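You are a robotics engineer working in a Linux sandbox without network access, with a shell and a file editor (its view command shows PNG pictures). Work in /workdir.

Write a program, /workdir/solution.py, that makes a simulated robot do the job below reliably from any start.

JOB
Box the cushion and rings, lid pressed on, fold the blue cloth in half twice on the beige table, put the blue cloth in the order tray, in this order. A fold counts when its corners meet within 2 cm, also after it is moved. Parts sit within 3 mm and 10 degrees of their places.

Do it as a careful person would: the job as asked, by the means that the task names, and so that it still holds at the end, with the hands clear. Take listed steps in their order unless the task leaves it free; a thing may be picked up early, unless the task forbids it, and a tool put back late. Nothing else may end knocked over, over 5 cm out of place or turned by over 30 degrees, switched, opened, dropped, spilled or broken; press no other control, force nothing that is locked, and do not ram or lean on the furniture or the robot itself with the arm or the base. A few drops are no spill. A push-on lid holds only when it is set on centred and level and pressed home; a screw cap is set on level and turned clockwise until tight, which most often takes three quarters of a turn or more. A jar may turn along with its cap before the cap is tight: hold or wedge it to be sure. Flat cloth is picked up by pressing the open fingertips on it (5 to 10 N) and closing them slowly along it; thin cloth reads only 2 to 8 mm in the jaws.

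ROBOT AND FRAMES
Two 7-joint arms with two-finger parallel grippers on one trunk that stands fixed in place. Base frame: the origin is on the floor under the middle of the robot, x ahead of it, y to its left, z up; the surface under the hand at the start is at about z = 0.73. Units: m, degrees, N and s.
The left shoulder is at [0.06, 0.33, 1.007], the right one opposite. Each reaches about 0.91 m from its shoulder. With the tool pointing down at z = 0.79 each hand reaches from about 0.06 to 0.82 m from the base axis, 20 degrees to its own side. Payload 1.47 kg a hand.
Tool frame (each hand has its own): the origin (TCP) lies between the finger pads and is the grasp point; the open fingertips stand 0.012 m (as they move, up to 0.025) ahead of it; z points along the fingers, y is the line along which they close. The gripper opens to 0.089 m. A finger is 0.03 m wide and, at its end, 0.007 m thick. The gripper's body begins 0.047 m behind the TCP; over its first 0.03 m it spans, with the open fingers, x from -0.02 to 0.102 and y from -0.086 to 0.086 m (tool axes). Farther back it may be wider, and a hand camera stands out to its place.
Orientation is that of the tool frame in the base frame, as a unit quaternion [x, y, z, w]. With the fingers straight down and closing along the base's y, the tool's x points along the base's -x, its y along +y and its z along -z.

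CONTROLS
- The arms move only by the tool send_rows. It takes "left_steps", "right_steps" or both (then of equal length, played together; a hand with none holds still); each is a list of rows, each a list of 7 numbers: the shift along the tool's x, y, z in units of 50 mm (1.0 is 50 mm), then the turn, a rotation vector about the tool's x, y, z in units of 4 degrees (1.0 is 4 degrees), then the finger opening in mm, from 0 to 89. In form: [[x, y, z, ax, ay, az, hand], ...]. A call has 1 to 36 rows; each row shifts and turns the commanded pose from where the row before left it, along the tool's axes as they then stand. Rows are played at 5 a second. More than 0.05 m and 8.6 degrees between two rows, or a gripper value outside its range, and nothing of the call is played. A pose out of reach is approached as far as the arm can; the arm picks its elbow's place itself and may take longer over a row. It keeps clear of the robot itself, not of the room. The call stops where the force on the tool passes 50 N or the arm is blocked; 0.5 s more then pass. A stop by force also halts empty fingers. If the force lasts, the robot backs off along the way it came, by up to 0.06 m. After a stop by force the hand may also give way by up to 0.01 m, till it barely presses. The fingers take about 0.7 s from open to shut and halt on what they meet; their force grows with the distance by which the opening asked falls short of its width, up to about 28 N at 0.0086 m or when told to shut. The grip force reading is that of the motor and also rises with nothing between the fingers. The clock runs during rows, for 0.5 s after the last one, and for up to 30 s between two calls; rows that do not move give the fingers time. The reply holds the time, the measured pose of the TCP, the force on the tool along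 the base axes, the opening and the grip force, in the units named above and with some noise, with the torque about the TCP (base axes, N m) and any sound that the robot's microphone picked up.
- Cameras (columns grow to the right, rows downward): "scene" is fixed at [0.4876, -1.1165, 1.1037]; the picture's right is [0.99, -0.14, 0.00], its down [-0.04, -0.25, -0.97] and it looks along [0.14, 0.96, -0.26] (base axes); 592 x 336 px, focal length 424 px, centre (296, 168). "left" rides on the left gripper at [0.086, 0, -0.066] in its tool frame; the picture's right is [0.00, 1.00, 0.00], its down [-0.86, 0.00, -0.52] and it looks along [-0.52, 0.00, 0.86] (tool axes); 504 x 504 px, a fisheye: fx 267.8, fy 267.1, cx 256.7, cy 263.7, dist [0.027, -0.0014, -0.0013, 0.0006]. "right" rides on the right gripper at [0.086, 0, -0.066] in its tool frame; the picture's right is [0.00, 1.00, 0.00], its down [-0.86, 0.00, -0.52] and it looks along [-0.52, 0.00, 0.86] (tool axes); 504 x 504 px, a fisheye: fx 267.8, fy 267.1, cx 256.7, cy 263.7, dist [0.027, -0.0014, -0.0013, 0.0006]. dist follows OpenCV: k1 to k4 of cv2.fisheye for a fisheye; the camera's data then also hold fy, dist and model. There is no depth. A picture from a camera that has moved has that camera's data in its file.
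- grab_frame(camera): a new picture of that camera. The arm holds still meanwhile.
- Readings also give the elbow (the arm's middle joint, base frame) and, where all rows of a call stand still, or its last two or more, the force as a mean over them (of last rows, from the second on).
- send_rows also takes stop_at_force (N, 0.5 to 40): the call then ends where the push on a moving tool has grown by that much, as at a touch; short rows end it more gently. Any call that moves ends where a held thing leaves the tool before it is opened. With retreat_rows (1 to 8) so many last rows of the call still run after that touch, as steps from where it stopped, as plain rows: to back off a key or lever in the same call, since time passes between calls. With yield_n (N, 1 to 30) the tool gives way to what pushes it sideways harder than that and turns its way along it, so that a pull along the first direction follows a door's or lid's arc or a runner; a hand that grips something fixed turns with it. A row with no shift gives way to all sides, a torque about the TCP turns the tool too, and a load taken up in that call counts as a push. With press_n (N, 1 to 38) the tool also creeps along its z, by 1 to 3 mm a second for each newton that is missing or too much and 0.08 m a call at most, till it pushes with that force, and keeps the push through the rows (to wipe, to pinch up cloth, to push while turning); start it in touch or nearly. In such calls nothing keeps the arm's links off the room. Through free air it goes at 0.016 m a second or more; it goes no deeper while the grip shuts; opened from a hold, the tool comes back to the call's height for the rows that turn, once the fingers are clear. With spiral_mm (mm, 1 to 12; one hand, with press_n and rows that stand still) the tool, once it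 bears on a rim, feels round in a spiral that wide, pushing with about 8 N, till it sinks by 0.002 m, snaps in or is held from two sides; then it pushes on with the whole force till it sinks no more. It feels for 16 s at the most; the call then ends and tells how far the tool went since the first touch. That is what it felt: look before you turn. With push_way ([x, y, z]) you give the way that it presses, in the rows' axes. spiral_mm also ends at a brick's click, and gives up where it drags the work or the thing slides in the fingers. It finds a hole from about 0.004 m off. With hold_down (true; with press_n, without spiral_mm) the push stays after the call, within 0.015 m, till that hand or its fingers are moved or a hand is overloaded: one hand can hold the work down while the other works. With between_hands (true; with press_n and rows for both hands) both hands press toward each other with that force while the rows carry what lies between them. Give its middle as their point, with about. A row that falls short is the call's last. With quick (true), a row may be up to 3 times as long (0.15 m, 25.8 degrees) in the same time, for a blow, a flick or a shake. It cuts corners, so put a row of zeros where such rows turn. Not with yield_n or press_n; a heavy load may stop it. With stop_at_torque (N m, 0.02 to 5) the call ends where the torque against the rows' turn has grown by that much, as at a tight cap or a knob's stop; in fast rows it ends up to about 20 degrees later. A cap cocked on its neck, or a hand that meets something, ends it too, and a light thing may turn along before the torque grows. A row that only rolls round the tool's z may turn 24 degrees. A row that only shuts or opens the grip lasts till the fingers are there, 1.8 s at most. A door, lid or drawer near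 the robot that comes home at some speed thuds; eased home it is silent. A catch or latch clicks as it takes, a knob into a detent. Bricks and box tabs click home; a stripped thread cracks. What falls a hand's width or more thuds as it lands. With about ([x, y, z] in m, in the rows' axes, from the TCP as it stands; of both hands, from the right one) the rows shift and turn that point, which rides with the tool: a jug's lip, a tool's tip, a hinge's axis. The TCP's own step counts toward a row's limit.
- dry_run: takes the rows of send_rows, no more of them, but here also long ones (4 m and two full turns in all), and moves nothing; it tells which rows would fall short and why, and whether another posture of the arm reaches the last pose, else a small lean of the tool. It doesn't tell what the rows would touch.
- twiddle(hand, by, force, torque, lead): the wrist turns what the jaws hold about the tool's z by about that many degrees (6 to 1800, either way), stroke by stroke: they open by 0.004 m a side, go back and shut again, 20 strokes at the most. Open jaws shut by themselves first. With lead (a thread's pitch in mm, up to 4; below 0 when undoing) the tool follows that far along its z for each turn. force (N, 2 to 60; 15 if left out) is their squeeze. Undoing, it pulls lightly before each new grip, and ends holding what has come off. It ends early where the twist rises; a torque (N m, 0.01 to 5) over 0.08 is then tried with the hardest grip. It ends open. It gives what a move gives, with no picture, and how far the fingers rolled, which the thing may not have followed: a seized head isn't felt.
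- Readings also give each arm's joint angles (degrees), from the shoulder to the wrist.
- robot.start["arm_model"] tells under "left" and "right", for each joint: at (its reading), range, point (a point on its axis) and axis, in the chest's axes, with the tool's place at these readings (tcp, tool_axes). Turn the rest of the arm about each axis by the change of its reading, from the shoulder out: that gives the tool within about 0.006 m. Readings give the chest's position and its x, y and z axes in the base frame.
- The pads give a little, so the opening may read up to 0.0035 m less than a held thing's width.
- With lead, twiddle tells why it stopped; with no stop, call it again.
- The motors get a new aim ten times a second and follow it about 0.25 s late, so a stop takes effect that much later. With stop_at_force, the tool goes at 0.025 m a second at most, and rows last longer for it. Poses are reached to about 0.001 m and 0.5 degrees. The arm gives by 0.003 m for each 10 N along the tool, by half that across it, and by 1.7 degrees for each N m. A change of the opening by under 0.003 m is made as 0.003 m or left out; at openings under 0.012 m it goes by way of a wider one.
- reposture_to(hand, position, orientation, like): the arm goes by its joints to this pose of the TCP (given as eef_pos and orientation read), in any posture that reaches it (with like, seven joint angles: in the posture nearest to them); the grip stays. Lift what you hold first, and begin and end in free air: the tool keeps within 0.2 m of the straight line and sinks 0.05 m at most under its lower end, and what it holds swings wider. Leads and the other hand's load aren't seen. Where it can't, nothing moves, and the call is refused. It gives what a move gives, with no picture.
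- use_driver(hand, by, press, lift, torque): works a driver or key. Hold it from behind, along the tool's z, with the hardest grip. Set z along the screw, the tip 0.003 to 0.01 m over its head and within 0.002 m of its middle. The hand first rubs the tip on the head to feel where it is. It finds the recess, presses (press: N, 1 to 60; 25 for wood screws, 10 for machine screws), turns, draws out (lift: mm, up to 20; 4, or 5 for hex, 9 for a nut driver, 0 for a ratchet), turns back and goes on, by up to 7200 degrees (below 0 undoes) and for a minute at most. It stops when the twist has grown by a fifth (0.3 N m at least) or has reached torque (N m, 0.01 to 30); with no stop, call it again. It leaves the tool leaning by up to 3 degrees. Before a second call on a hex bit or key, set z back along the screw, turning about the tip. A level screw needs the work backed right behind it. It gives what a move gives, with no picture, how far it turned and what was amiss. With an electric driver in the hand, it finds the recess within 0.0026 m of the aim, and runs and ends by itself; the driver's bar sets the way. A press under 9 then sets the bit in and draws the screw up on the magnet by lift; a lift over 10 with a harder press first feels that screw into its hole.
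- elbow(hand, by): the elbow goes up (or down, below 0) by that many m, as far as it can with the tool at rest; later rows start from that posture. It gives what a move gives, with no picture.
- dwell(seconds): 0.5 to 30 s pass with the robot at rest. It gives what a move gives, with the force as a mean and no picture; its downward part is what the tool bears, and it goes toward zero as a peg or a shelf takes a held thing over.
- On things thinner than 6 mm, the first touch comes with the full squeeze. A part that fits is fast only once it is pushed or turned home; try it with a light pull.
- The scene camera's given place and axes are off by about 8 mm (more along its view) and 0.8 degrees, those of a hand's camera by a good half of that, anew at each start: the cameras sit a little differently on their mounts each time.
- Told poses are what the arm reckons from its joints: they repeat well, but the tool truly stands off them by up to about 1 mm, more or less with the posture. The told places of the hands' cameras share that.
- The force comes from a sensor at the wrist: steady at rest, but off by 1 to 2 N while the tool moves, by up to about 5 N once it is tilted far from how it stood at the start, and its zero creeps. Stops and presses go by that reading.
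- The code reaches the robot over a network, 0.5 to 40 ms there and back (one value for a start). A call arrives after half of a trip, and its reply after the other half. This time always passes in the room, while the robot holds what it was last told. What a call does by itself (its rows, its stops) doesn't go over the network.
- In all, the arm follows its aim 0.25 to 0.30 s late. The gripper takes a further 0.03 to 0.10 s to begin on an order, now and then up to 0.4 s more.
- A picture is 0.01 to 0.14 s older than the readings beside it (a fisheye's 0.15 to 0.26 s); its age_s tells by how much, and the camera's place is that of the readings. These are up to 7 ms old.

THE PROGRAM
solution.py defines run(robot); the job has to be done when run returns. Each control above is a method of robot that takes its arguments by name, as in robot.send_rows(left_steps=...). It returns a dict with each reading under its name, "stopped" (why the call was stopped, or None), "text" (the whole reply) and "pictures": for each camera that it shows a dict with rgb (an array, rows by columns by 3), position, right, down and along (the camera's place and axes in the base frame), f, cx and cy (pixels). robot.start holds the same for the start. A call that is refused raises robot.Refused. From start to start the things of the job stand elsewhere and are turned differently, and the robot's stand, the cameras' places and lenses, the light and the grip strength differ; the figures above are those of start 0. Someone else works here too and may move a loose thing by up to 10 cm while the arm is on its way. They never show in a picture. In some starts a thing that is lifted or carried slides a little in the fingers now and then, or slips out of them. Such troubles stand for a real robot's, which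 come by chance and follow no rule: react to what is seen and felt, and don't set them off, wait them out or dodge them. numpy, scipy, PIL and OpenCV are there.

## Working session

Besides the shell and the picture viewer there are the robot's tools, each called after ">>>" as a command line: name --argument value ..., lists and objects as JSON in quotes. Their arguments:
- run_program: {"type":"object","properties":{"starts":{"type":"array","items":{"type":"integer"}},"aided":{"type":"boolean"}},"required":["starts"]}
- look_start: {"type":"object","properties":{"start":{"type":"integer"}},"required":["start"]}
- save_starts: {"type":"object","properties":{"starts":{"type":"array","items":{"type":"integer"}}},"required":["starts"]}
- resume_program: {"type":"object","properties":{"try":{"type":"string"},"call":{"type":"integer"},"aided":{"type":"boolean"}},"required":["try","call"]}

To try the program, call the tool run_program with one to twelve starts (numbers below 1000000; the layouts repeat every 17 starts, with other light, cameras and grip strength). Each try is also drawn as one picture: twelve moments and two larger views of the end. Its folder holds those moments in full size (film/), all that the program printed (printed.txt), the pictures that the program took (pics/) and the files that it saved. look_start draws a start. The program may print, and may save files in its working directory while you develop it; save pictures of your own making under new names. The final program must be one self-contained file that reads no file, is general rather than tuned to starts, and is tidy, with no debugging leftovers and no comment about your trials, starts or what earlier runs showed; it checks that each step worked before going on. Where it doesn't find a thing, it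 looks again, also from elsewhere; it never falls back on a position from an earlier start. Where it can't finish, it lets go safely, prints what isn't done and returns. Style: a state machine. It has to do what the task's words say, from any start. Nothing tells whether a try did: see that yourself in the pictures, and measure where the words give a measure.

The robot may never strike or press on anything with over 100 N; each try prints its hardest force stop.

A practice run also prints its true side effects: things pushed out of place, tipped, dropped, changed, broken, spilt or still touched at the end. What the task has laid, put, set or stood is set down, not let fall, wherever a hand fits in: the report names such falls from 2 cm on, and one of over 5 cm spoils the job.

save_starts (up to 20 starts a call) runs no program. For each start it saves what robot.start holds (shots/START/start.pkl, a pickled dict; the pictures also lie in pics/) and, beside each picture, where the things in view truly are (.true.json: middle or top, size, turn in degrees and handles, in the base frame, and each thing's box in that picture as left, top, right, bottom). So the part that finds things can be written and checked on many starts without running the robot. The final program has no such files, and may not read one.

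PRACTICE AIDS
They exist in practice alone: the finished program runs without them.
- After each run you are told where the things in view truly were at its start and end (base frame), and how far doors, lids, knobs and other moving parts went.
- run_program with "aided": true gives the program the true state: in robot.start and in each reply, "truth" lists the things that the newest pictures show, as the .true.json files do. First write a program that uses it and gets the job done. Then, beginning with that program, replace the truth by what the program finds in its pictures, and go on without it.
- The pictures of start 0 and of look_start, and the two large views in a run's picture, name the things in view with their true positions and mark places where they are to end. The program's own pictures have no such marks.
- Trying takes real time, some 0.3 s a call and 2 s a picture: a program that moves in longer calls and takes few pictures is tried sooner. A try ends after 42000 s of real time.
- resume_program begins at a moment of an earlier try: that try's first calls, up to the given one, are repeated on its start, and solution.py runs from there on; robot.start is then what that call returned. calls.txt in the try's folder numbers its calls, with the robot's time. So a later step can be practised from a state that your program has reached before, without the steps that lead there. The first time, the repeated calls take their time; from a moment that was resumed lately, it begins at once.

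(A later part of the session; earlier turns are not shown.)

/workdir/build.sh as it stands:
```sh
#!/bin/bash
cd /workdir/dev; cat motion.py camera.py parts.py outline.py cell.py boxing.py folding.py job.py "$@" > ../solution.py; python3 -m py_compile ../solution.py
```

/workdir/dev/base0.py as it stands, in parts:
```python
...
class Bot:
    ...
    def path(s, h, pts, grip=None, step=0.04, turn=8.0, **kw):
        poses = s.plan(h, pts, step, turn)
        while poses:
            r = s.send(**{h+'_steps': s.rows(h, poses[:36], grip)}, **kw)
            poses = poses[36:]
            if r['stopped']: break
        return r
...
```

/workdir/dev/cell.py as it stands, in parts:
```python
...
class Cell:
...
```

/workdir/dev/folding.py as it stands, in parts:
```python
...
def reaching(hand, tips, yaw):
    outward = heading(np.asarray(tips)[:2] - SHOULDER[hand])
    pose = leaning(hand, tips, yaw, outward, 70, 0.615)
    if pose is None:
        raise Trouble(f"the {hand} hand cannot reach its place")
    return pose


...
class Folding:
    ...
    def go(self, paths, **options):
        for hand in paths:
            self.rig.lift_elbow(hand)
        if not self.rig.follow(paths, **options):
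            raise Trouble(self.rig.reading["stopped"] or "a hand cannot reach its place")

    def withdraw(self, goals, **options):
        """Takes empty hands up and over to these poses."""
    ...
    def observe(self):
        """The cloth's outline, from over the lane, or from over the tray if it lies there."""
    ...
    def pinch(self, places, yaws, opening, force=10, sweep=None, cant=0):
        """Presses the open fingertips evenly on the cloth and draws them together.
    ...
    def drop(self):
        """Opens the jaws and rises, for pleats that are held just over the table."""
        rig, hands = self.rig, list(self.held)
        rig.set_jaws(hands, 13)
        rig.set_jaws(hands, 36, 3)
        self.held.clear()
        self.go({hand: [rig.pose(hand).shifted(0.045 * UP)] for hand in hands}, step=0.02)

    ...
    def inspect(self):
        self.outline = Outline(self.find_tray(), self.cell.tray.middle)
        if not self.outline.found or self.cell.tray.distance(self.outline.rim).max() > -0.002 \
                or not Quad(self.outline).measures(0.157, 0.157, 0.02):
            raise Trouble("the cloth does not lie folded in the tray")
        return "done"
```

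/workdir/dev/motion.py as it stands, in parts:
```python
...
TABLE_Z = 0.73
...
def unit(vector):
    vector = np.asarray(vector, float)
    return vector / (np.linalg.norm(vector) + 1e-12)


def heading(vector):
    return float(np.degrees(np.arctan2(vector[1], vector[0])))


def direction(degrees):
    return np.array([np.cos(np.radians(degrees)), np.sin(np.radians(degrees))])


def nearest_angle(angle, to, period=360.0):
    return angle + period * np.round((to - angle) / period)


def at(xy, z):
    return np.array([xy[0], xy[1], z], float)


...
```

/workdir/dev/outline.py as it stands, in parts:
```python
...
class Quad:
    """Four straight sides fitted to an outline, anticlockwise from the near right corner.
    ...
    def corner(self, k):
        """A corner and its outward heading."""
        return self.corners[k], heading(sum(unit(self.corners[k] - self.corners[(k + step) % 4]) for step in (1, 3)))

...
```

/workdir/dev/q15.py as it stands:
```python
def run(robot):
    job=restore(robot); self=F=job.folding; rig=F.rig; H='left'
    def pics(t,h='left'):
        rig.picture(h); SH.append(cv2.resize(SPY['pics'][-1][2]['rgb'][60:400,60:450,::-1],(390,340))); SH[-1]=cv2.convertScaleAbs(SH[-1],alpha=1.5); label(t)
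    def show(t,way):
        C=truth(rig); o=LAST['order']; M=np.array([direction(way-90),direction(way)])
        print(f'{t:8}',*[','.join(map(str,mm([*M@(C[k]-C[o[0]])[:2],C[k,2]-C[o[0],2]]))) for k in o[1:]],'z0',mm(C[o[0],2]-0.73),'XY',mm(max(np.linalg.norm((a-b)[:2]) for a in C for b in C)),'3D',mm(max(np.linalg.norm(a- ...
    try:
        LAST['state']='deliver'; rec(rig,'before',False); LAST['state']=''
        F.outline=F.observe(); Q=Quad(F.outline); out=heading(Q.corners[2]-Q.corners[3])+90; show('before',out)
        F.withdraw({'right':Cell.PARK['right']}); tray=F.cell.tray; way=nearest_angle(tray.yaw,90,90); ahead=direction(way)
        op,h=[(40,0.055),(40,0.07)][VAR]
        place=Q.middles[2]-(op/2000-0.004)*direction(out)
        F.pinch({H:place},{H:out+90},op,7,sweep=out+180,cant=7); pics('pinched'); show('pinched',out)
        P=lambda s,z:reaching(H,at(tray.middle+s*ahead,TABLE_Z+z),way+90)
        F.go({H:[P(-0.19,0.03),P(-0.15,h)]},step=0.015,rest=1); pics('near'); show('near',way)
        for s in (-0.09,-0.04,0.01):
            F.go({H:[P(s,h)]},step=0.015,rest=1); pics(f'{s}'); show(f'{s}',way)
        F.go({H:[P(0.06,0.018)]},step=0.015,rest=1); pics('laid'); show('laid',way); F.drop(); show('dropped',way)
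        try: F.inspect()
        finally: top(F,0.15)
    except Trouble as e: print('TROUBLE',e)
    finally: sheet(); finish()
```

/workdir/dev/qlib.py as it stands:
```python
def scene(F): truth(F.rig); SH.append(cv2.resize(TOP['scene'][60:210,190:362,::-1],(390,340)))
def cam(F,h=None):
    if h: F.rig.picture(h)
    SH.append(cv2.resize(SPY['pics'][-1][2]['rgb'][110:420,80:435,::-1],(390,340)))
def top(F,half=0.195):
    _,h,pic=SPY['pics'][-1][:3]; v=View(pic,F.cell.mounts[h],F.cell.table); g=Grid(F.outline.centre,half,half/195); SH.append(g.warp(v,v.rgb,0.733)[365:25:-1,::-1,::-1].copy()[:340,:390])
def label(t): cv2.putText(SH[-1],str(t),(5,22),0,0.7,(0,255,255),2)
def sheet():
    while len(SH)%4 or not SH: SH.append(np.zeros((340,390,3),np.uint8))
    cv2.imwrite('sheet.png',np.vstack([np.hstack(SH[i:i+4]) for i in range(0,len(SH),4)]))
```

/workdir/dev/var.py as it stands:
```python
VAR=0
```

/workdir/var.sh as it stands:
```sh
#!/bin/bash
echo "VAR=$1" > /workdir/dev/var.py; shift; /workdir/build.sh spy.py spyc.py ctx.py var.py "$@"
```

```bash
cd /workdir && grep -v CTX runs/066*/log.txt | tail -n +3
```

```text
before   -6,0,5 -1,2,10 -3,9,9 z0 2 XY 9 3D 13
 522.3 pinch l 9.2mm 24N
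pinched  -6,-1,5 -1,2,10 -5,11,9 z0 2 XY 12 3D 15
near     -6,-1,4 -2,7,11 -19,26,2 z0 3 XY 32 3D 32
-0.09    -6,-1,6 -4,10,13 -23,33,3 z0 2 XY 40 3D 40
-0.04    -4,-1,9 -3,14,10 -26,38,14 z0 2 XY 46 3D 48
0.01     -5,4,6 -5,12,-4 -27,28,-28 z0 35 XY 39 3D 48
laid     -5,-1,5 -4,18,13 -27,44,3 z0 7 XY 52 3D 52
dropped  -5,-1,5 -4,18,13 -27,44,1 z0 7 XY 52 3D 52
 536.4   delive final    -5,0,5 -1,18,13 -19,48,1 XY 52 3D 52
 539.1 inspect top2 cover 0.30 true [7, 20, 37, 52] quad [163, 163, 159, 170] flaw 9 in tray -0.009
END 127
```

View /workdir/runs/066_start3/sheet.png

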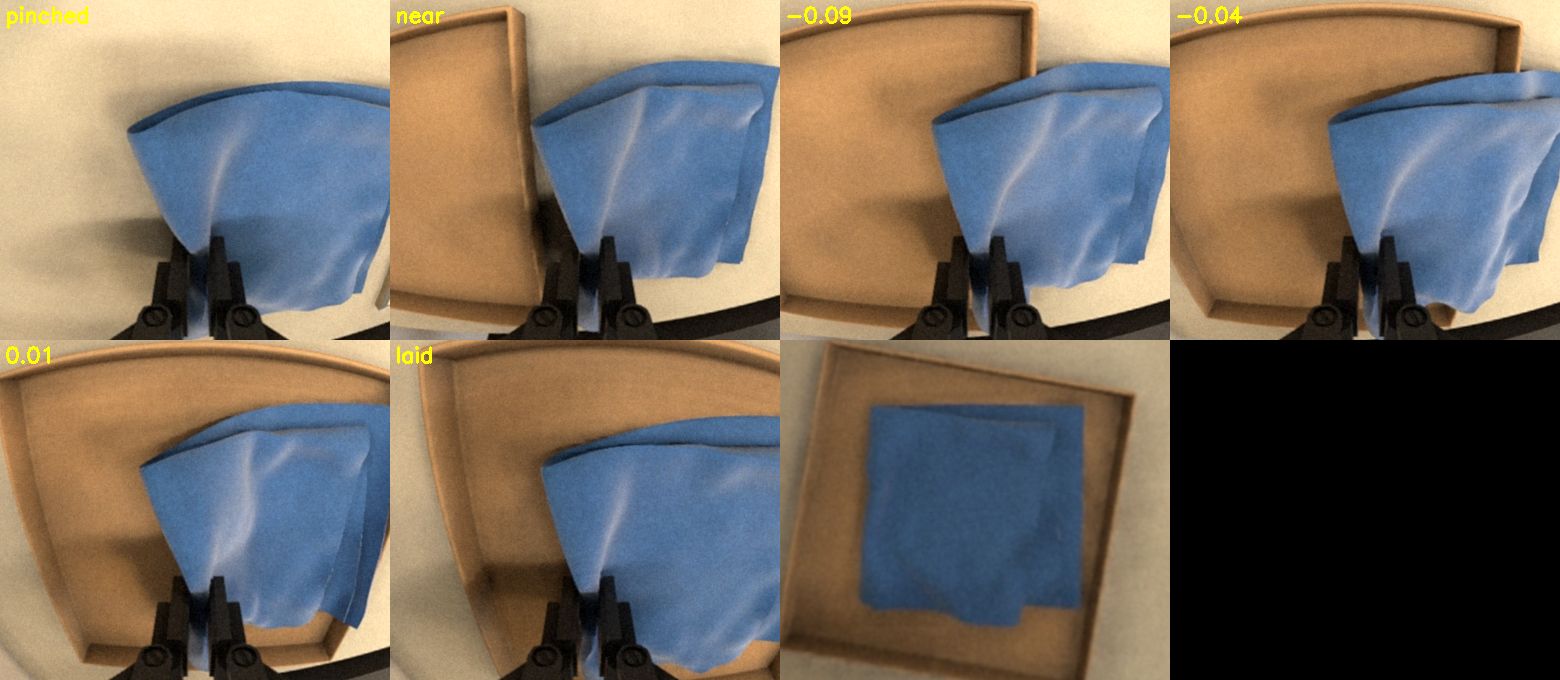

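```bash
cd /workdir
python3 - <<'E'
s=open('dev/q15.py').read()
a=s.index("        F.outline=F.observe()"); b=s.index("        try: F.inspect()")
s=s[:a]+'''        F.outline=F.observe(); corner,out=Quad(F.outline).corner(2); show('before',out)
        F.withdraw({'right':Cell.PARK['right']}); tray=F.cell.tray; way=nearest_angle(tray.yaw+45,135,90); ahead=direction(way)
        ins,h=[(0.027,0.04),(0.027,0.055)][VAR]
        place=corner-ins*direction(out)
        F.pinch({H:place},{H:out},89,4); pics('pinched'); show('pinched',out)
        E=tray.middle-0.22*ahead; pts=[place,place+0.07*direction(out),E-0.07*ahead,E]; path=[]; tail=place-0.1*direction(out)
        for u in np.linspace(0,1,13)[1:]:
            p=sum(c*q for c,q in zip(((1-u)**3,3*u*(1-u)**2,3*u*u*(1-u),u**3),pts)); tail=p+0.1*unit(tail-p)
            path.append(reaching(H,at(p,TABLE_Z+0.015),heading(p-tail)))
        F.go({H:path},step=0.02,rest=1); pics('near'); show('near',heading(p-tail))
        for s in (-0.185,-0.1,-0.02,0.045,0.085):
            p=tray.middle+s*ahead; tail=p+0.1*unit(tail-p)
            F.go({H:[reaching(H,at(p,TABLE_Z+(h if s<0.08 else 0.012)),heading(p-tail))]},step=0.015,rest=1); pics(f'{s}'); show(f'{s}',heading(p-tail))
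        F.drop(); show('dropped',way)
'''+s[b:]
open('dev/q16.py','w').write(s)
E
./var.sh 0 qlib.py q16.py
```

```text
(no output)
```

>>> resume_program --try "054_start3" --call 311 --aided true

```text
start 3: the program ran to its end; ended at 555 s after 41 calls; force stops 0; side effects: none; picture: runs/067_start3/film.png
truly, at the start (base frame, m): ring box middle [0.292, -0.216, 0.747], turned 126.0 degrees; ring cushion middle [0.439, -0.122, 0.751], turned -162.0 degrees; copper ring middle [0.392, -0.191, 0.75], turned 118.0 degrees; copper ring middle [0.266, -0.353, 0.741], turned -18.0 degrees; copper ring middle [0.324, -0.357, 0.741], turned 132.0 degrees; ring box lid middle [0.292, -0.05, 0.754], turned -125.0 degrees; blue cloth middle [0.431, 0.129, 0.746], its own corners [[0.494, 0.043, 0.731], [0.43, 0.132, 0.731], [0.338, 0.237, 0.731], [0.498, 0.132, 0.731]], 28% lying open; beige table top [0.596, 0.152, 0.73], turned 90.0 degrees; order tray top [0.382, 0.446, 0.734], turned -100.0 degrees; grey work board middle [0.377, -0.156, 0.737], turned -75.0 degrees
truly, at the end (base frame, m): ring box middle [0.619, -0.266, 0.738], turned 180.0 degrees; ring box lid middle [0.619, -0.266, 0.762], turned 180.0 degrees; blue cloth middle [0.37, 0.445, 0.74], its own corners [[0.433, 0.352, 0.743], [0.426, 0.361, 0.746], [0.419, 0.361, 0.746], [0.432, 0.352, 0.738]], 25% lying open; beige table top [0.596, 0.152, 0.73], turned 90.0 degrees; order tray top [0.382, 0.446, 0.734], turned -100.0 degrees; order tray middle [0.382, 0.446, 0.744], turned -100.0 degrees; grey work board middle [0.377, -0.156, 0.737], turned -75.0 degrees
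```

```bash
cd /workdir && grep -v CTX runs/067*/log.txt | tail -n +3
```

```text
before   -4,-4,5 -2,1,10 -9,4,9 z0 2 XY 9 3D 13
 534.5 pinch l 7.3mm 12N
pinched  -4,-4,3 -3,0,5 -11,3,5 z0 3 XY 11 3D 12
near     -4,-4,3 -3,1,5 -10,4,5 z0 3 XY 11 3D 12
-0.185   -3,-5,3 -2,1,4 -10,4,4 z0 3 XY 11 3D 12
-0.1     -3,-5,3 -3,1,4 -11,4,4 z0 3 XY 11 3D 12
-0.02    -3,-3,2 -5,5,6 -12,10,5 z0 2 XY 16 3D 17
0.045    1,0,4 0,9,7 -8,12,7 z0 8 XY 15 3D 16
0.085    1,0,5 0,10,7 -8,12,7 z0 8 XY 16 3D 16
dropped  1,-1,5 0,11,8 -5,15,8 z0 8 XY 17 3D 18
 550.2   delive final    1,0,5 -6,9,8 -13,9,8 XY 17 3D 18
 554.6 inspect top2 cover 0.25 true [5, 12, 7, 18] quad [162, 161, 143, 137] flaw 10 in tray -0.022
END 162
```

View /workdir/runs/067_start3/sheet.png

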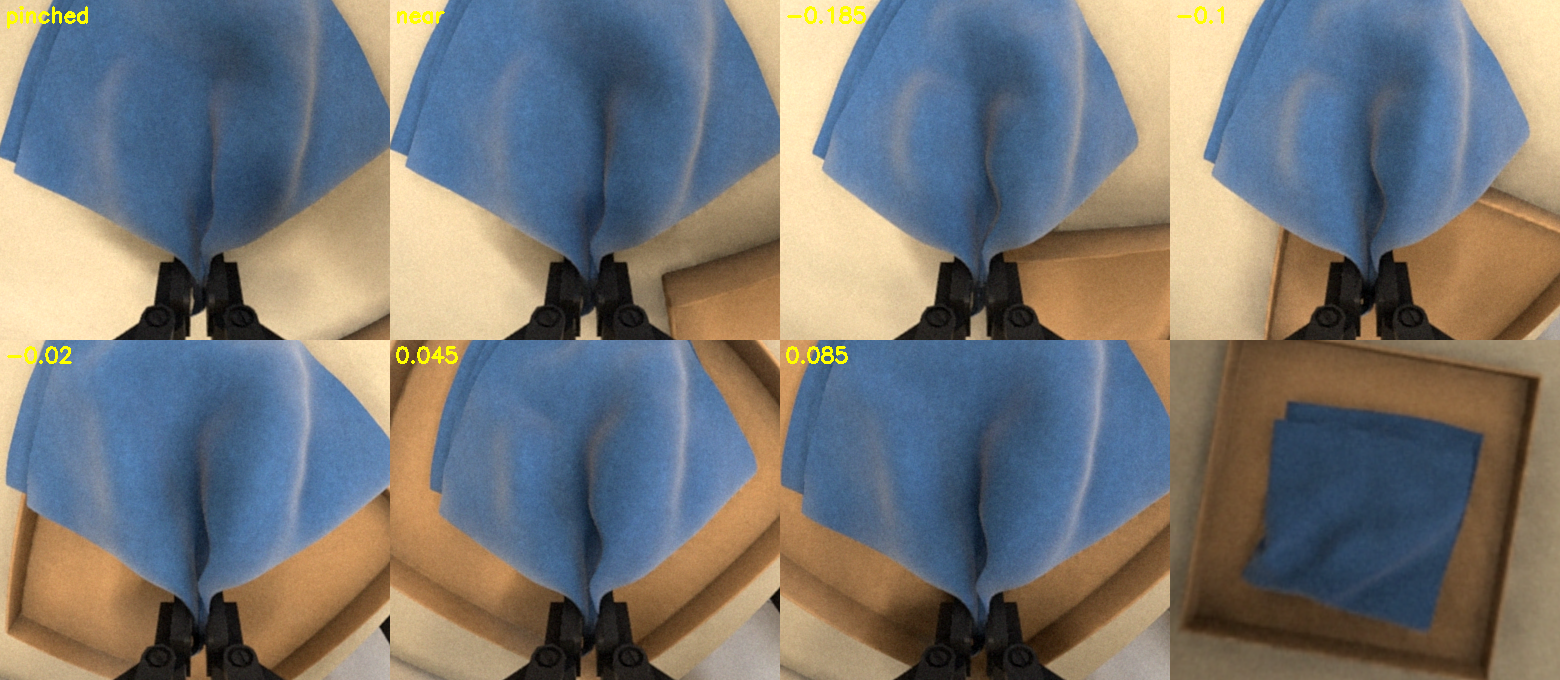

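```bash
cd /workdir && cat build.sh var.sh && wc -l dev/*.py && cat dev/folding.py
```

```text
#!/bin/bash
cd /workdir/dev; cat motion.py camera.py parts.py outline.py cell.py boxing.py folding.py job.py "$@" > ../solution.py; python3 -m py_compile ../solution.py
#!/bin/bash
echo "VAR=$1" > /workdir/dev/var.py; shift; /workdir/build.sh spy.py spyc.py ctx.py var.py "$@"
    65 dev/a1.py
    18 dev/a2.py
    14 dev/a3.py
    16 dev/a4.py
    15 dev/a5.py
    15 dev/a6.py
   114 dev/base0.py
   439 dev/boxing.py
    21 dev/c1.py
     4 dev/c2.py
    29 dev/c3.py
   146 dev/camera.py
    40 dev/cell.py
   101 dev/clothvis.py
    10 dev/ctx.py
    37 dev/dbg.py
    24 dev/e1.py
    20 dev/e2.py
    30 dev/e3.py
    23 dev/e4.py
    21 dev/e5.py
    43 dev/e6.py
   106 dev/e7.py
   100 dev/e7lib.py
    16 dev/e8.py
   531 dev/folding.py
   409 dev/folding_old.py
    19 dev/full.py
    62 dev/job.py
    20 dev/mkctx.py
   235 dev/motion.py
   154 dev/outline.py
    34 dev/p1.py
     8 dev/p2.py
    27 dev/p3.py
    15 dev/p4.py
    24 dev/p5.py
    28 dev/p6.py
    31 dev/p7.py
   290 dev/parts.py
    37 dev/q1.py
    13 dev/q10.py
    17 dev/q11.py
    11 dev/q12.py
    29 dev/q13.py
    13 dev/q14.py
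    23 dev/q15.py
    27 dev/q16.py
    54 dev/q2.py
    54 dev/q3.py
    41 dev/q4.py
    38 dev/q5.py
    17 dev/q6.py
    21 dev/q7.py
    14 dev/q8.py
    23 dev/q9.py
    10 dev/qlib.py
    14 dev/r1.py
    38 dev/spy.py
   110 dev/spyc.py
    15 dev/t_all.py
    12 dev/t_bias.py
    10 dev/t_board.py
     7 dev/t_c13.py
    12 dev/t_c2.py
    18 dev/t_cal.py
    23 dev/t_col.py
    41 dev/t_fit.py
    13 dev/t_hull.py
     8 dev/t_j.py
    24 dev/t_lay.py
    20 dev/t_out.py
    13 dev/t_pin.py
    10 dev/t_quad.py
    11 dev/t_r13.py
    13 dev/t_spot.py
     7 dev/t_tray.py
     1 dev/var.py
  4216 total


# --------------------------------------------------------------------------
# Spreading, folding and delivering the cloth
# --------------------------------------------------------------------------

def leaning(hand, tips, yaw, way, most, farthest):
    """The pose with the shut fingertips at a point, leaning one way only as far as the reach needs."""
    for degrees in range(0, most + 1, 2):
        pose = tilted(tips, yaw, way, degrees)
        if in_reach(hand, pose, farthest):
            return pose
    return None


def slanted(pose, way, degrees):
    """A pose turned about its shut fingertips, so that the fingers slant more towards a heading."""
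    turned = Pose(pose.p, pose.yaw, pose.lean + np.radians(degrees) * np.cross(-UP, at(direction(way), 0)))
    return turned.shifted(tip_reach(0) * (pose.R - turned.R)[:, 2])


def tilted(tips, yaw, way, degrees):
    """The pose with the shut fingertips at a point and the fingers slanting towards a heading."""
    return slanted(Pose(tips + tip_reach(0) * UP, yaw), way, degrees)


def reaching(hand, tips, yaw):
    outward = heading(np.asarray(tips)[:2] - SHOULDER[hand])
    pose = leaning(hand, tips, yaw, outward, 70, 0.615)
    if pose is None:
        raise Trouble(f"the {hand} hand cannot reach its place")
    return pose


def pinching(hand, tips, yaw):
    """Like reaching, but with both fingertips at one height wherever that can be done."""
    outward = heading(np.asarray(tips)[:2] - SHOULDER[hand])
    return leaning(hand, tips, yaw, nearest_angle(yaw, outward, 180), 20, 0.63) or reaching(hand, tips, yaw)


class Grip:
    """A place where a hand pinches up a pleat, and the heading of that pleat into the cloth."""

    def __init__(self, xy, inward):
        self.xy, self.inward = np.asarray(xy, float), float(inward)

    @classmethod
    def near(cls, point, inward, inset):
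        return cls(point + inset * inward, heading(inward))


class Folding:
    """Both hands' work on the cloth."""

    CLEAR_Z = TABLE_Z + 0.11
    ASIDE = Pose((0.42, 0.37, 1.03), 180)
    SIDE = {"left": 1, "right": -1}

    def __init__(self, cell):
        self.cell, self.rig = cell, cell.rig
        self.held = {}
        self.opening = 40
        self.lane = None
        self.outline = None
        self.avoid = None
        self.openings = 0
        self.folds = 0
        self.calibrated = self.smoothed = False

    # ---- looking ----

    def tips(self, hand):
        pose = self.rig.pose(hand)
        return pose.p + tip_reach(0) * pose.R[:, 2]

    def go(self, paths, **options):
        for hand in paths:
            self.rig.lift_elbow(hand)
        if not self.rig.follow(paths, **options):
            raise Trouble(self.rig.reading["stopped"] or "a hand cannot reach its place")

    def withdraw(self, goals, **options):
        """Takes empty hands up and over to these poses."""
        for hand in goals:
            self.cell.rise(hand)
        for _ in range(2):
            for hand in goals:
                self.rig.lift_elbow(hand)
            arrived = self.rig.follow({hand: [goal] for hand, goal in goals.items()}, **options)
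            for hand in goals:
                if self.rig.pose(hand).p[2] > 0.95:
                    self.rig.unwind(hand)
            if arrived:
                return
        raise Trouble("a hand cannot reach its place")

    def find_tray(self):
        """Finds the tray with the left hand's camera; gives the view that shows it."""
        places = [self.cell.tray.middle] if self.cell.tray else []
        for x, y in places + [(0.45, 0.36), (0.53, 0.40), (0.38, 0.28), (0.55, 0.22)]:
            self.withdraw({"left": reaching("left", (x - 0.02, y - 0.02, 1.01), 180), "right": Cell.PARK["right"]},
                          jaw=60, rest=2)
            view = self.cell.look("left")
            tray = spot_tray(view, Grid(view.p, 0.36, 0.0015))
            if tray:
                self.cell.tray = tray
                return view
        raise Trouble("the tray was not found")

    def observe(self):
        """The cloth's outline, from over the lane, or from over the tray if it lies there."""
        over = self.lane + (0.16, 0)
        for shift in ((0, 0), (0.12, 0), (0, -0.18), (-0.05, 0.1)):
            goals = {"right": reaching("right", at(over + (-0.02, -0.08) + shift, 1.0), 180)}
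            self.withdraw(goals if self.held else {**goals, "left": self.ASIDE}, rest=2)
            outline = Outline(self.cell.look(), over)
            if not self.held and (not outline.found or self.cell.tray.distance(outline.centre) < 0):
                outline = Outline(self.find_tray(), self.cell.tray.middle)
            if outline.found:
                return outline
        raise Trouble("the cloth was not found")

    def sight(self, corners, z):
        """Takes each hand's camera over a corner, given as a guess and its outward heading, and finds it."""
        poses = {hand: reaching(hand, at(xy - 0.055 * direction(outward), TABLE_Z + 0.07),
                                nearest_angle(outward + 180, mid_yaw(hand, xy)))
                 for hand, (xy, outward) in corners.items()}
        self.withdraw(poses, jaw=20, rest=2)
        found = {hand: close_corner(self.cell.look(hand), *corners[hand], z) for hand in corners}
        if any(xy is None for xy in found.values()):
            raise Trouble("a corner of the cloth does not show clearly")
        return found

    def calibrate(self, corner, outward):
        """Finds the left camera's mounting error by looking at a flat corner from all round."""
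        views, sightings, z = [], [], TABLE_Z + 0.003
        for yaw, height in ((90, 0.07), (150, 0.13), (210, 0.07), (270, 0.07), (270, 0.13)):
            self.go({"left": [reaching("left", at(corner + 0.05 * direction(yaw), TABLE_Z + height), yaw)]}, jaw=20, rest=2)
            view = self.cell.look("left")
            found = close_corner(view, corner, outward, z)
            if found is not None:
                views.append(view)
                sightings.append(found)
        if len(views) < 4:
            raise Trouble("the left camera could not be calibrated")
        self.cell.mounts["left"], self.calibrated = mount_from_point(views, sightings, z), True

    # ---- handling ----

    def wrist_yaw(self, hand, grip, turn):
        """Of the two yaws that fit a grip, the one that leaves the wrist more room for a turn."""
        middle = mid_yaw(hand, grip.xy)
        yaws = [nearest_angle(grip.inward + side, middle) for side in (0, 180)]
        return min(yaws, key=lambda yaw: max(abs(yaw - middle), abs(yaw + turn - middle)))

    def stroke(self, jaws, drifts, force):
        """Takes the jaws through these openings with the fingertips pressed down, while the hands drift."""
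        rows = {}
        for hand, drift in drifts.items():
            openings = np.array([self.rig.jaw[hand], *jaws])
            shares = np.abs(np.diff(openings)) / np.ptp(openings)
            sinks = -np.diff([tip_reach(opening / 1000) for opening in openings])
            shift = self.rig.pose(hand).R.T @ at(drift, 0)
            rows[hand] = [[*(share * shift + sink * UP) / 0.05, 0, 0, 0, jaw]
                          for share, sink, jaw in zip(shares, sinks, jaws)]
        self.rig.send(rows, press_n=force)

    def touch(self, poses, force):
        """Lowers the fingertips to these poses, or till they touch, and presses."""
        for hand, pose in poses.items():
            sink = tip_reach(0) - tip_reach(self.rig.jaw[hand] / 1000)
            self.rig.move(hand, pose.shifted(-sink * UP), step=0.012, stop_at_force=0.6 * force)
        self.rig.press(poses, force, 3)

    def pinch(self, places, yaws, opening, force=10, sweep=None, cant=0):
        """Presses the open fingertips evenly on the cloth and draws them together.

        With a heading to sweep along, the finger on that side stays where it is, higher by the cant.
        """
        rig, self.opening = self.rig, opening
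        down = {hand: pinching(hand, at(xy, TABLE_Z + 0.001), yaws[hand]) for hand, xy in places.items()}
        if cant:
            down = {hand: slanted(pose, sweep, cant) for hand, pose in down.items()}
        self.go({hand: [reaching(hand, at(xy, self.CLEAR_Z), yaws[hand]), down[hand].shifted(0.04 * UP)]
                 for hand, xy in places.items()}, jaw=opening)
        self.touch(down, force)
        rig.press(places, force, 4, yield_n=1)
        drift = np.zeros(2) if sweep is None else opening / 2000 * direction(sweep)
        self.stroke([*np.linspace(opening, 13, round((opening - 13) / 4.5) + 1)[1:], 0, 0],
                    dict.fromkeys(places, drift), force)
        self.held.update(dict.fromkeys(places, 0.0))
        self.go({hand: [rig.pose(hand).shifted(0.015 * UP)] for hand in places}, step=0.008, rest=1)
        self.check_holds()

    def take_pleats(self, grips, turns):
        yaws = {hand: self.wrist_yaw(hand, grip, turns[hand]) for hand, grip in grips.items()}
        self.pinch({hand: grip.xy for hand, grip in grips.items()}, yaws, 40)
        self.held.update({hand: yaws[hand] - grip.inward for hand, grip in grips.items()})

    def check_holds(self):
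        if not all(self.rig.width(hand) > 0.0015 for hand in self.held):
            raise Trouble("the cloth is not between the fingers")

    def let_go(self, hands):
        """Lowers the pleats to the table and strokes them open."""
        rig = self.rig
        for hand in hands:
            rig.move(hand, rig.pose(hand).shifted((TABLE_Z - 0.004 - self.tips(hand)[2]) * UP),
                     step=0.005, stop_at_force=2.5)
            rig.move(hand, rig.pose(hand).shifted(0.002 * UP))
        rig.set_jaws(hands, 13)
        self.stroke(np.linspace(13, min(self.opening + 12, 70), 8)[1:], dict.fromkeys(hands, (0, 0)), 5)
        for hand in hands:
            del self.held[hand]
        self.lift_off(hands)

    def yaws_for(self, inwards):
        """The yaws at which the held pleats point these ways, as far as the wrists turn."""
        yaws = {}
        for hand, inward in inwards.items():
            now, middle = self.rig.pose(hand).yaw, mid_yaw(hand, self.lane + (0.2, 0))
            yaws[hand] = np.clip(nearest_angle(inward + self.held[hand], now), middle - 150, middle + 150)
        return yaws

    def stance(self, middle, z, span, across, yaws):
        """Both hands' poses at the ends of a level line, or the one hand's at its middle."""
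        side = {"left": 0.5, "right": -0.5}
        return {hand: reaching(hand, at(middle + side[hand] * span * direction(across), z), yaw)
                for hand, yaw in yaws.items()}

    def play(self, stances, **options):
        self.go({hand: [stance[hand] for stance in stances] for hand in stances[0]}, **options)

    def hang(self, middle, length, yaws):
        """Lifts the cloth clear of the table and takes it to a place; gives the hands' span."""
        tips = [self.tips(hand)[:2] for hand in sorted(yaws)]
        start, line = np.mean(tips, axis=0), tips[0] - tips[-1]
        span, across = np.linalg.norm(line), nearest_angle(heading(line), 90)
        now = {hand: self.rig.pose(hand).yaw for hand in yaws}
        self.play([self.stance(start + share * (middle - start),
                               TABLE_Z + np.interp(share, [0, 0.5], [0.4 * length, length + 0.045]),
                               span, across + share * (90 - across),
                               {hand: now[hand] + share * (yaws[hand] - now[hand]) for hand in yaws})
                   for share in np.linspace(0, 1, 7)], step=0.035, rest=3)
        self.check_holds()
        return span

    def stretch(self, middle, span, yaws):
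        """Draws the hands apart till the cloth between them is taut; gives their span."""
        z = self.tips("left")[2]

        def tension():
            return (self.rig.force("right") - self.rig.force("left"))[1] / 2

        for _ in range(12):
            before, span = tension(), span + 0.01
            self.play([self.stance(middle, z, span, 90, yaws)], rest=3)
            if tension() > before + 0.4:
                break
        return span - 0.005

    def lay(self, end, way, length, inwards, rim=0.0):
        """Hangs the cloth up and trails it down, over a rim if need be, the hands moving one way to an end."""
        yaws, way, run = self.yaws_for(inwards), direction(way), length + 0.09
        self.smoothed = False
        span = self.hang(end - run * way, length + rim, yaws)
        if len(yaws) == 2:
            span = self.stretch(end - run * way, span, yaws)
        track = ((run, length + 0.015 + rim), (run - 0.07, length - 0.025 + rim / 2),
                 (0.025, 0.018 + rim / 4), (0, 0.014 + rim / 4))
        self.play([self.stance(end - to_go * way, TABLE_Z + height, span, 90, yaws) for to_go, height in track],
                  step=0.028)
        self.check_holds()

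    def faces_out(self, grips):
        """Whether the cloth, held by these corners, has to be trailed away from the robot."""
        left = grips["left"].xy if "left" in grips else self.tips("left")[:2]
        return bool(direction(grips["right"].inward - 90) @ (left - grips["right"].xy) > 0)

    def spread(self, grips):
        """Hangs the cloth by two neighbouring corners and trails it out flat."""
        outward = self.faces_out(grips)
        inwards = {"left": -135, "right": 135} if outward else {"left": -45, "right": 45}
        self.take_pleats(grips, {hand: nearest_angle(inwards[hand] - grip.inward, 0) for hand, grip in grips.items()})
        self.lay(self.lane + (0.31 if outward else 0.02, 0), 0 if outward else 180, 0.275, inwards)
        self.let_go(["left", "right"])

    def free_hands(self):
        """Lays down whatever the hands still hold."""
        if self.held:
            self.let_go(list(self.held))

    # ---- states ----

    def find_lane(self):
        """Finds the near end of the free lane between the tray and the board."""
        cell = self.cell
        self.find_tray()
        left, right = cell.tray.corners[:, 1].min(), cell.board.corners[:, 1].max()
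        self.lane = np.array([max(cell.table.corner[0] + 0.08, 0.33), min((left + right) / 2, left - 0.18)])
        return "size up"

    def size_up(self):
        """Checks what the last step made of the cloth, and chooses the next."""
        self.outline = self.observe()
        quad = Quad(self.outline)
        if self.folds == 2 and quad.measures(0.157, 0.157, 0.02):
            return "deliver"
        if self.folds == 1 and quad.measures(0.155, 0.31, 0.025):
            return "second fold"
        if self.folds:
            self.folds, self.avoid = 0, quad.corners[3]
        if quad.measures(0.305, 0.305, 0.025):
            return "first fold"
        if self.outline.cover > 0.85 and quad.measures(0.305, 0.305, 0.04, 0.06):
            return "turn over" if self.smoothed else "smooth"
        return "turn out" if self.outline.cover > 0.62 and self.outline.hems() else "draw out"

    def draw_out(self):
        """Hangs the cloth by a corner and trails it out along its diagonal."""
        outline, tips = self.outline, self.outline.rim[::3]
        if self.avoid is None:
            order = np.argsort(np.linalg.norm(tips - SHOULDER["left"], axis=1))
        else:
            order = np.argsort(-np.linalg.norm(tips - self.avoid, axis=1))
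        grips = (Grip.near(tip, outline.inward(tip), 0.027) for tip in tips[order])
        grip = next((grip for grip in grips if abs(self.cell.tray.distance(grip.xy)) > 0.035), None)
        if grip is None:
            raise Trouble("the tray's rim is in the fingers' way")
        self.avoid, self.openings = None, 0
        self.withdraw({"right": Cell.PARK["right"]})
        self.take_pleats({"left": grip}, {"left": nearest_angle(-40, grip.inward) - grip.inward})
        self.lay(self.lane + (0.01, 0.13), 140, 0.385, {"left": -40})
        return "open"

    def open_out(self):
        """With one corner in the left hand, takes a neighbouring corner, or brings one to light."""
        if not self.held:
            return "size up"
        outline, held = self.observe(), self.tips("left")[:2]
        self.check_holds()
        neighbours = [corner for corner in outline.corners
                      if corner.clean and 0.245 < np.linalg.norm(corner.p - held) < 0.31
                      and max(leg.way @ unit(held - corner.p) for leg in corner.legs) > 0.95]
        if neighbours:
            corner = max(neighbours, key=lambda corner: min(leg.length for leg in corner.legs))
            self.spread({"right": Grip.near(corner.p, corner.inward, 0.028)})
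            return "size up"
        self.openings += 1
        if self.openings > 2:
            self.avoid = held
            self.let_go(["left"])
            return "size up"
        tail = outline.farthest(held)
        ring = outline.rim[np.abs(np.linalg.norm(outline.rim - tail, axis=1) - 0.095) < 0.002]
        point = ring[np.argmax(np.linalg.norm(ring - held, axis=1))]
        grip = Grip.near(point, outline.inward(point, 0.03), 0.02)
        turn = nearest_angle(90 - heading(held - grip.xy), 0)
        self.take_pleats({"right": grip}, {"right": turn})
        self.lay(self.lane + (0.02, -0.03), 180, 0.24, {"left": -75, "right": grip.inward + turn})
        self.let_go(["right"])
        return "open"

    def free_right_hand(self):
        """After a miss of the right hand alone, the left one keeps its corner."""
        if self.rig.width("left") > 0.0015 and self.tips("left")[2] < TABLE_Z + 0.03 and self.openings <= 3:
            self.openings += 0.5
            if "right" in self.held:
                self.let_go(["right"])
        else:
            self.free_hands()

    def turn_out(self):
        """Spreads the cloth anew by the two corners of a side that lies straight."""
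        def awkward(grips):
            """Grows with the hands' lean, with a cloth laid away from the robot, and with crossed arms."""
            leans = [np.linalg.norm(pinching(hand, at(grip.xy, TABLE_Z), grip.inward).lean) for hand, grip in grips.items()]
            return sum(leans) + 0.15 * self.faces_out(grips) + 5 * max(0, grips["right"].xy[1] - grips["left"].xy[1])

        choices = [{hand: Grip.near(corner.p, corner.inward, 0.028) for hand, corner in zip(hands, hem)}
                   for hem in self.outline.hems() for hands in (("right", "left"), ("left", "right"))]
        self.spread(min(choices, key=awkward))
        return "size up"

    def square_yaws(self, ways, places):
        """Yaws at which the jaws close along these headings, with the cameras clear of each other."""
        return {hand: nearest_angle(way + 90, 180 + 45 * self.SIDE[hand] if len(ways) == 2
                                    else mid_yaw(hand, places[hand]), 180) for hand, way in ways.items()}

    def lift_off(self, hands):
        """Raises the fingers from the cloth, moving the jaws to shed a hem that clings to a tip."""
        rig = self.rig
        self.go({hand: [rig.pose(hand).shifted(0.025 * UP)] for hand in hands}, step=0.013)
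        rig.send({hand: [[0, 0, 0, 0, 0, 0, jaw] for jaw in (max(13, abs(rig.jaw[hand] - 40)),) * 3] for hand in hands})
        self.go({hand: [rig.pose(hand).shifted(0.025 * UP)] for hand in hands})

    def iron(self, ends, ways, length=0.076, slant=5):
        """Pins the cloth with one finger while the other skims its top layer out to an edge."""
        rig, yaws = self.rig, self.square_yaws(ways, ends)
        down = {hand: tilted(at(end - (length + 0.002) * direction(ways[hand]), TABLE_Z + 0.001),
                             yaws[hand], ways[hand], slant) for hand, end in ends.items()}
        self.go({hand: [rig.pose(hand).at_height(pose.p[2] + 0.05), pose.shifted(0.05 * UP)]
                 for hand, pose in down.items()}, jaw=13, step=0.03)
        self.touch(down, 4)
        self.stroke(np.linspace(13, 13 + 1000 * length, 11)[1:],
                    {hand: length / 2 * direction(way) for hand, way in ways.items()}, 4)
        self.lift_off(ends)

    def drop(self):
        """Opens the jaws and rises, for pleats that are held just over the table."""
        rig, hands = self.rig, list(self.held)
        rig.set_jaws(hands, 13)
        rig.set_jaws(hands, 36, 3)
        self.held.clear()
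        self.go({hand: [rig.pose(hand).shifted(0.045 * UP)] for hand in hands}, step=0.02)

    def fold(self, starts, ends, inset, opening, flap, cant, z):
        """Pinches an edge beside these corners, carries it over on to the opposite corners and strokes it flat."""
        way = heading(sum(ends[hand] - starts[hand] for hand in starts))
        ahead, inward = direction(way), {hand: direction(way + 90 * self.SIDE[hand]) for hand in starts}
        ways = dict.fromkeys(starts, way)
        yaws = self.square_yaws(ways, starts)
        self.pinch({hand: xy + (flap - opening / 2000) * ahead + inset * inward[hand] for hand, xy in starts.items()},
                   yaws, opening, sweep=way, cant=cant)
        taken = {hand: self.tips(hand)[:2] for hand in starts}

        def carry(*track):
            self.play([{hand: reaching(hand, at(xy + share * (ends[hand] - flap * ahead + inset * inward[hand] - xy),
                                                TABLE_Z + height), yaws[hand]) for hand, xy in taken.items()}
                       for share, height in track], step=0.018, rest=2)
            self.check_holds()

        carry((0.12, 0.05), (0.3, 0.09), (0.5, 0.112), (0.72, 0.093))
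        outward = {hand: way - 45 * self.SIDE[hand] for hand in starts}
        if len(starts) == 2:
            for hand in starts:
                seen = close_corner(self.cell.look(hand), ends[hand], outward[hand], z)
                ends[hand] = ends[hand] if seen is None else seen
        carry((0.9, 0.052), (1, 0.025), (1, z - TABLE_Z + 0.012))
        self.drop()
        self.iron({hand: ends[hand] + inset * inward[hand] for hand in starts}, ways)
        if len(starts) == 1:
            self.iron(ends, outward)

    INSET2 = 0.05

    def smooth(self):
        """Strokes all four corners out."""
        quad, self.smoothed = Quad(self.outline), True
        for pair in ({"left": quad.corner(2), "right": quad.corner(1)}, {"left": quad.corner(3), "right": quad.corner(0)}):
            self.withdraw({hand: reaching(hand, at(xy - 0.04 * direction(outward), self.CLEAR_Z), 180 + 45 * self.SIDE[hand])
                           for hand, (xy, outward) in pair.items()}, jaw=13)
            self.iron({hand: xy for hand, (xy, _) in pair.items()}, {hand: outward for hand, (_, outward) in pair.items()}, slant=3)
        return "size up"

    def turn_over(self):
        """Turns the cloth over by its far edge, so that what is tucked under comes to lie on top."""
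        quad = Quad(self.outline)
        way = heading(quad.middles[3] - quad.middles[1])
        places = {hand: quad.corners[k] + 0.028 * direction(way) + 0.05 * direction(way + 90 * self.SIDE[hand])
                  for hand, k in (("left", 2), ("right", 1))}
        ways = dict.fromkeys(places, way)
        self.pinch(places, self.square_yaws(ways, places), 36, sweep=way)
        self.lay(self.lane + (0.045, 0), 180, 0.26, {"left": 270, "right": 90})
        ends = {hand: self.tips(hand)[:2] - (0.04, 0) for hand in places}
        self.drop()
        self.iron(ends, dict.fromkeys(places, 180))
        return "size up"

    def first_fold(self):
        """Folds the far half of the cloth on to the near half."""
        quad, z = Quad(self.outline), TABLE_Z + 0.003
        if not self.calibrated:
            self.calibrate(*quad.corner(2))
        starts = self.sight({"left": quad.corner(2), "right": quad.corner(1)}, z)
        self.fold(starts, {"left": quad.corners[3], "right": quad.corners[0]}, 0.03, 30, 0.033, 0, z)
        self.folds = 1
        return "size up"

    def second_fold(self):
        """Folds the left half of the strip on to the right half."""
        quad, z = Quad(self.outline), TABLE_Z + 0.006
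        corners = self.sight({"left": quad.corner(3), "right": quad.corner(0)}, z)
        self.withdraw({"right": Cell.PARK["right"]})
        self.fold({"left": corners["left"]}, {"left": corners["right"]}, self.INSET2, 42, 0.038, 4, z)
        self.folds = 2
        return "size up"

    def slide(self, xy, by):
        """Presses on the folded cloth and shifts it over the table."""
        down = pinching("right", at(xy, TABLE_Z + 0.001), 180)
        self.withdraw({"right": down.shifted(0.05 * UP)}, jaw=70)
        self.touch({"right": down}, 4)
        self.rig.move("right", self.rig.pose("right").shifted(at(by, 0)), step=0.008, press_n=4)
        self.lift_off(["right"])

    def deliver(self):
        """Lifts the folded cloth by the tips of its four corners, and trails it into the tray along its diagonal."""
        rig, (guess, outward) = self.rig, Quad(self.outline).corner(0)
        if self.cell.board.distance(guess + 0.025 * direction(outward + 110)) < 0.03:
            self.slide(self.outline.centre, (0, 0.04))
            return "size up"
        corner = self.sight({"right": (guess, outward)}, TABLE_Z + 0.008)["right"]
        self.find_tray()
        tray, inset = self.cell.tray, self.INSET3
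        place, yaw = corner - inset * direction(outward), nearest_angle(outward, 225)
        self.pinch({"left": place}, {"left": yaw}, 2000 * inset + 38, 4)
        way = nearest_angle(tray.yaw + 45, 135, 90)
        end, back = tray.middle + (0.107 - inset) * direction(way), direction(way + 180)
        self.go({"left": [reaching("left", at(place - 0.04 * direction(outward), TABLE_Z + 0.09), yaw),
                          reaching("left", at(place - 0.1 * direction(outward), TABLE_Z + 0.22), yaw),
                          reaching("left", at(end + 0.26 * back, TABLE_Z + 0.26), way)]}, step=0.03, rest=3)
        self.check_holds()
        self.go({"left": [reaching("left", at(end + to_go * back, TABLE_Z + height), way)
                          for to_go, height in ((0.23, 0.21), (0.16, 0.16), (0.02, 0.03), (0, 0.012))]}, step=0.028, rest=1)
        self.drop()
        down = reaching("left", at(end, TABLE_Z + 0.005), way)
        self.go({"left": [down.shifted(0.05 * UP)]}, jaw=self.PAT)
        self.touch({"left": down}, 4)
        self.lift_off(["left"])
        return "inspect"

    INSET3 = 0.015
    PAT = 13

    def inspect(self):
        self.outline = Outline(self.find_tray(), self.cell.tray.middle)
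        if not self.outline.found or self.cell.tray.distance(self.outline.rim).max() > -0.002 \
                or not Quad(self.outline).measures(0.157, 0.157, 0.02):
            raise Trouble("the cloth does not lie folded in the tray")
        return "done"
```

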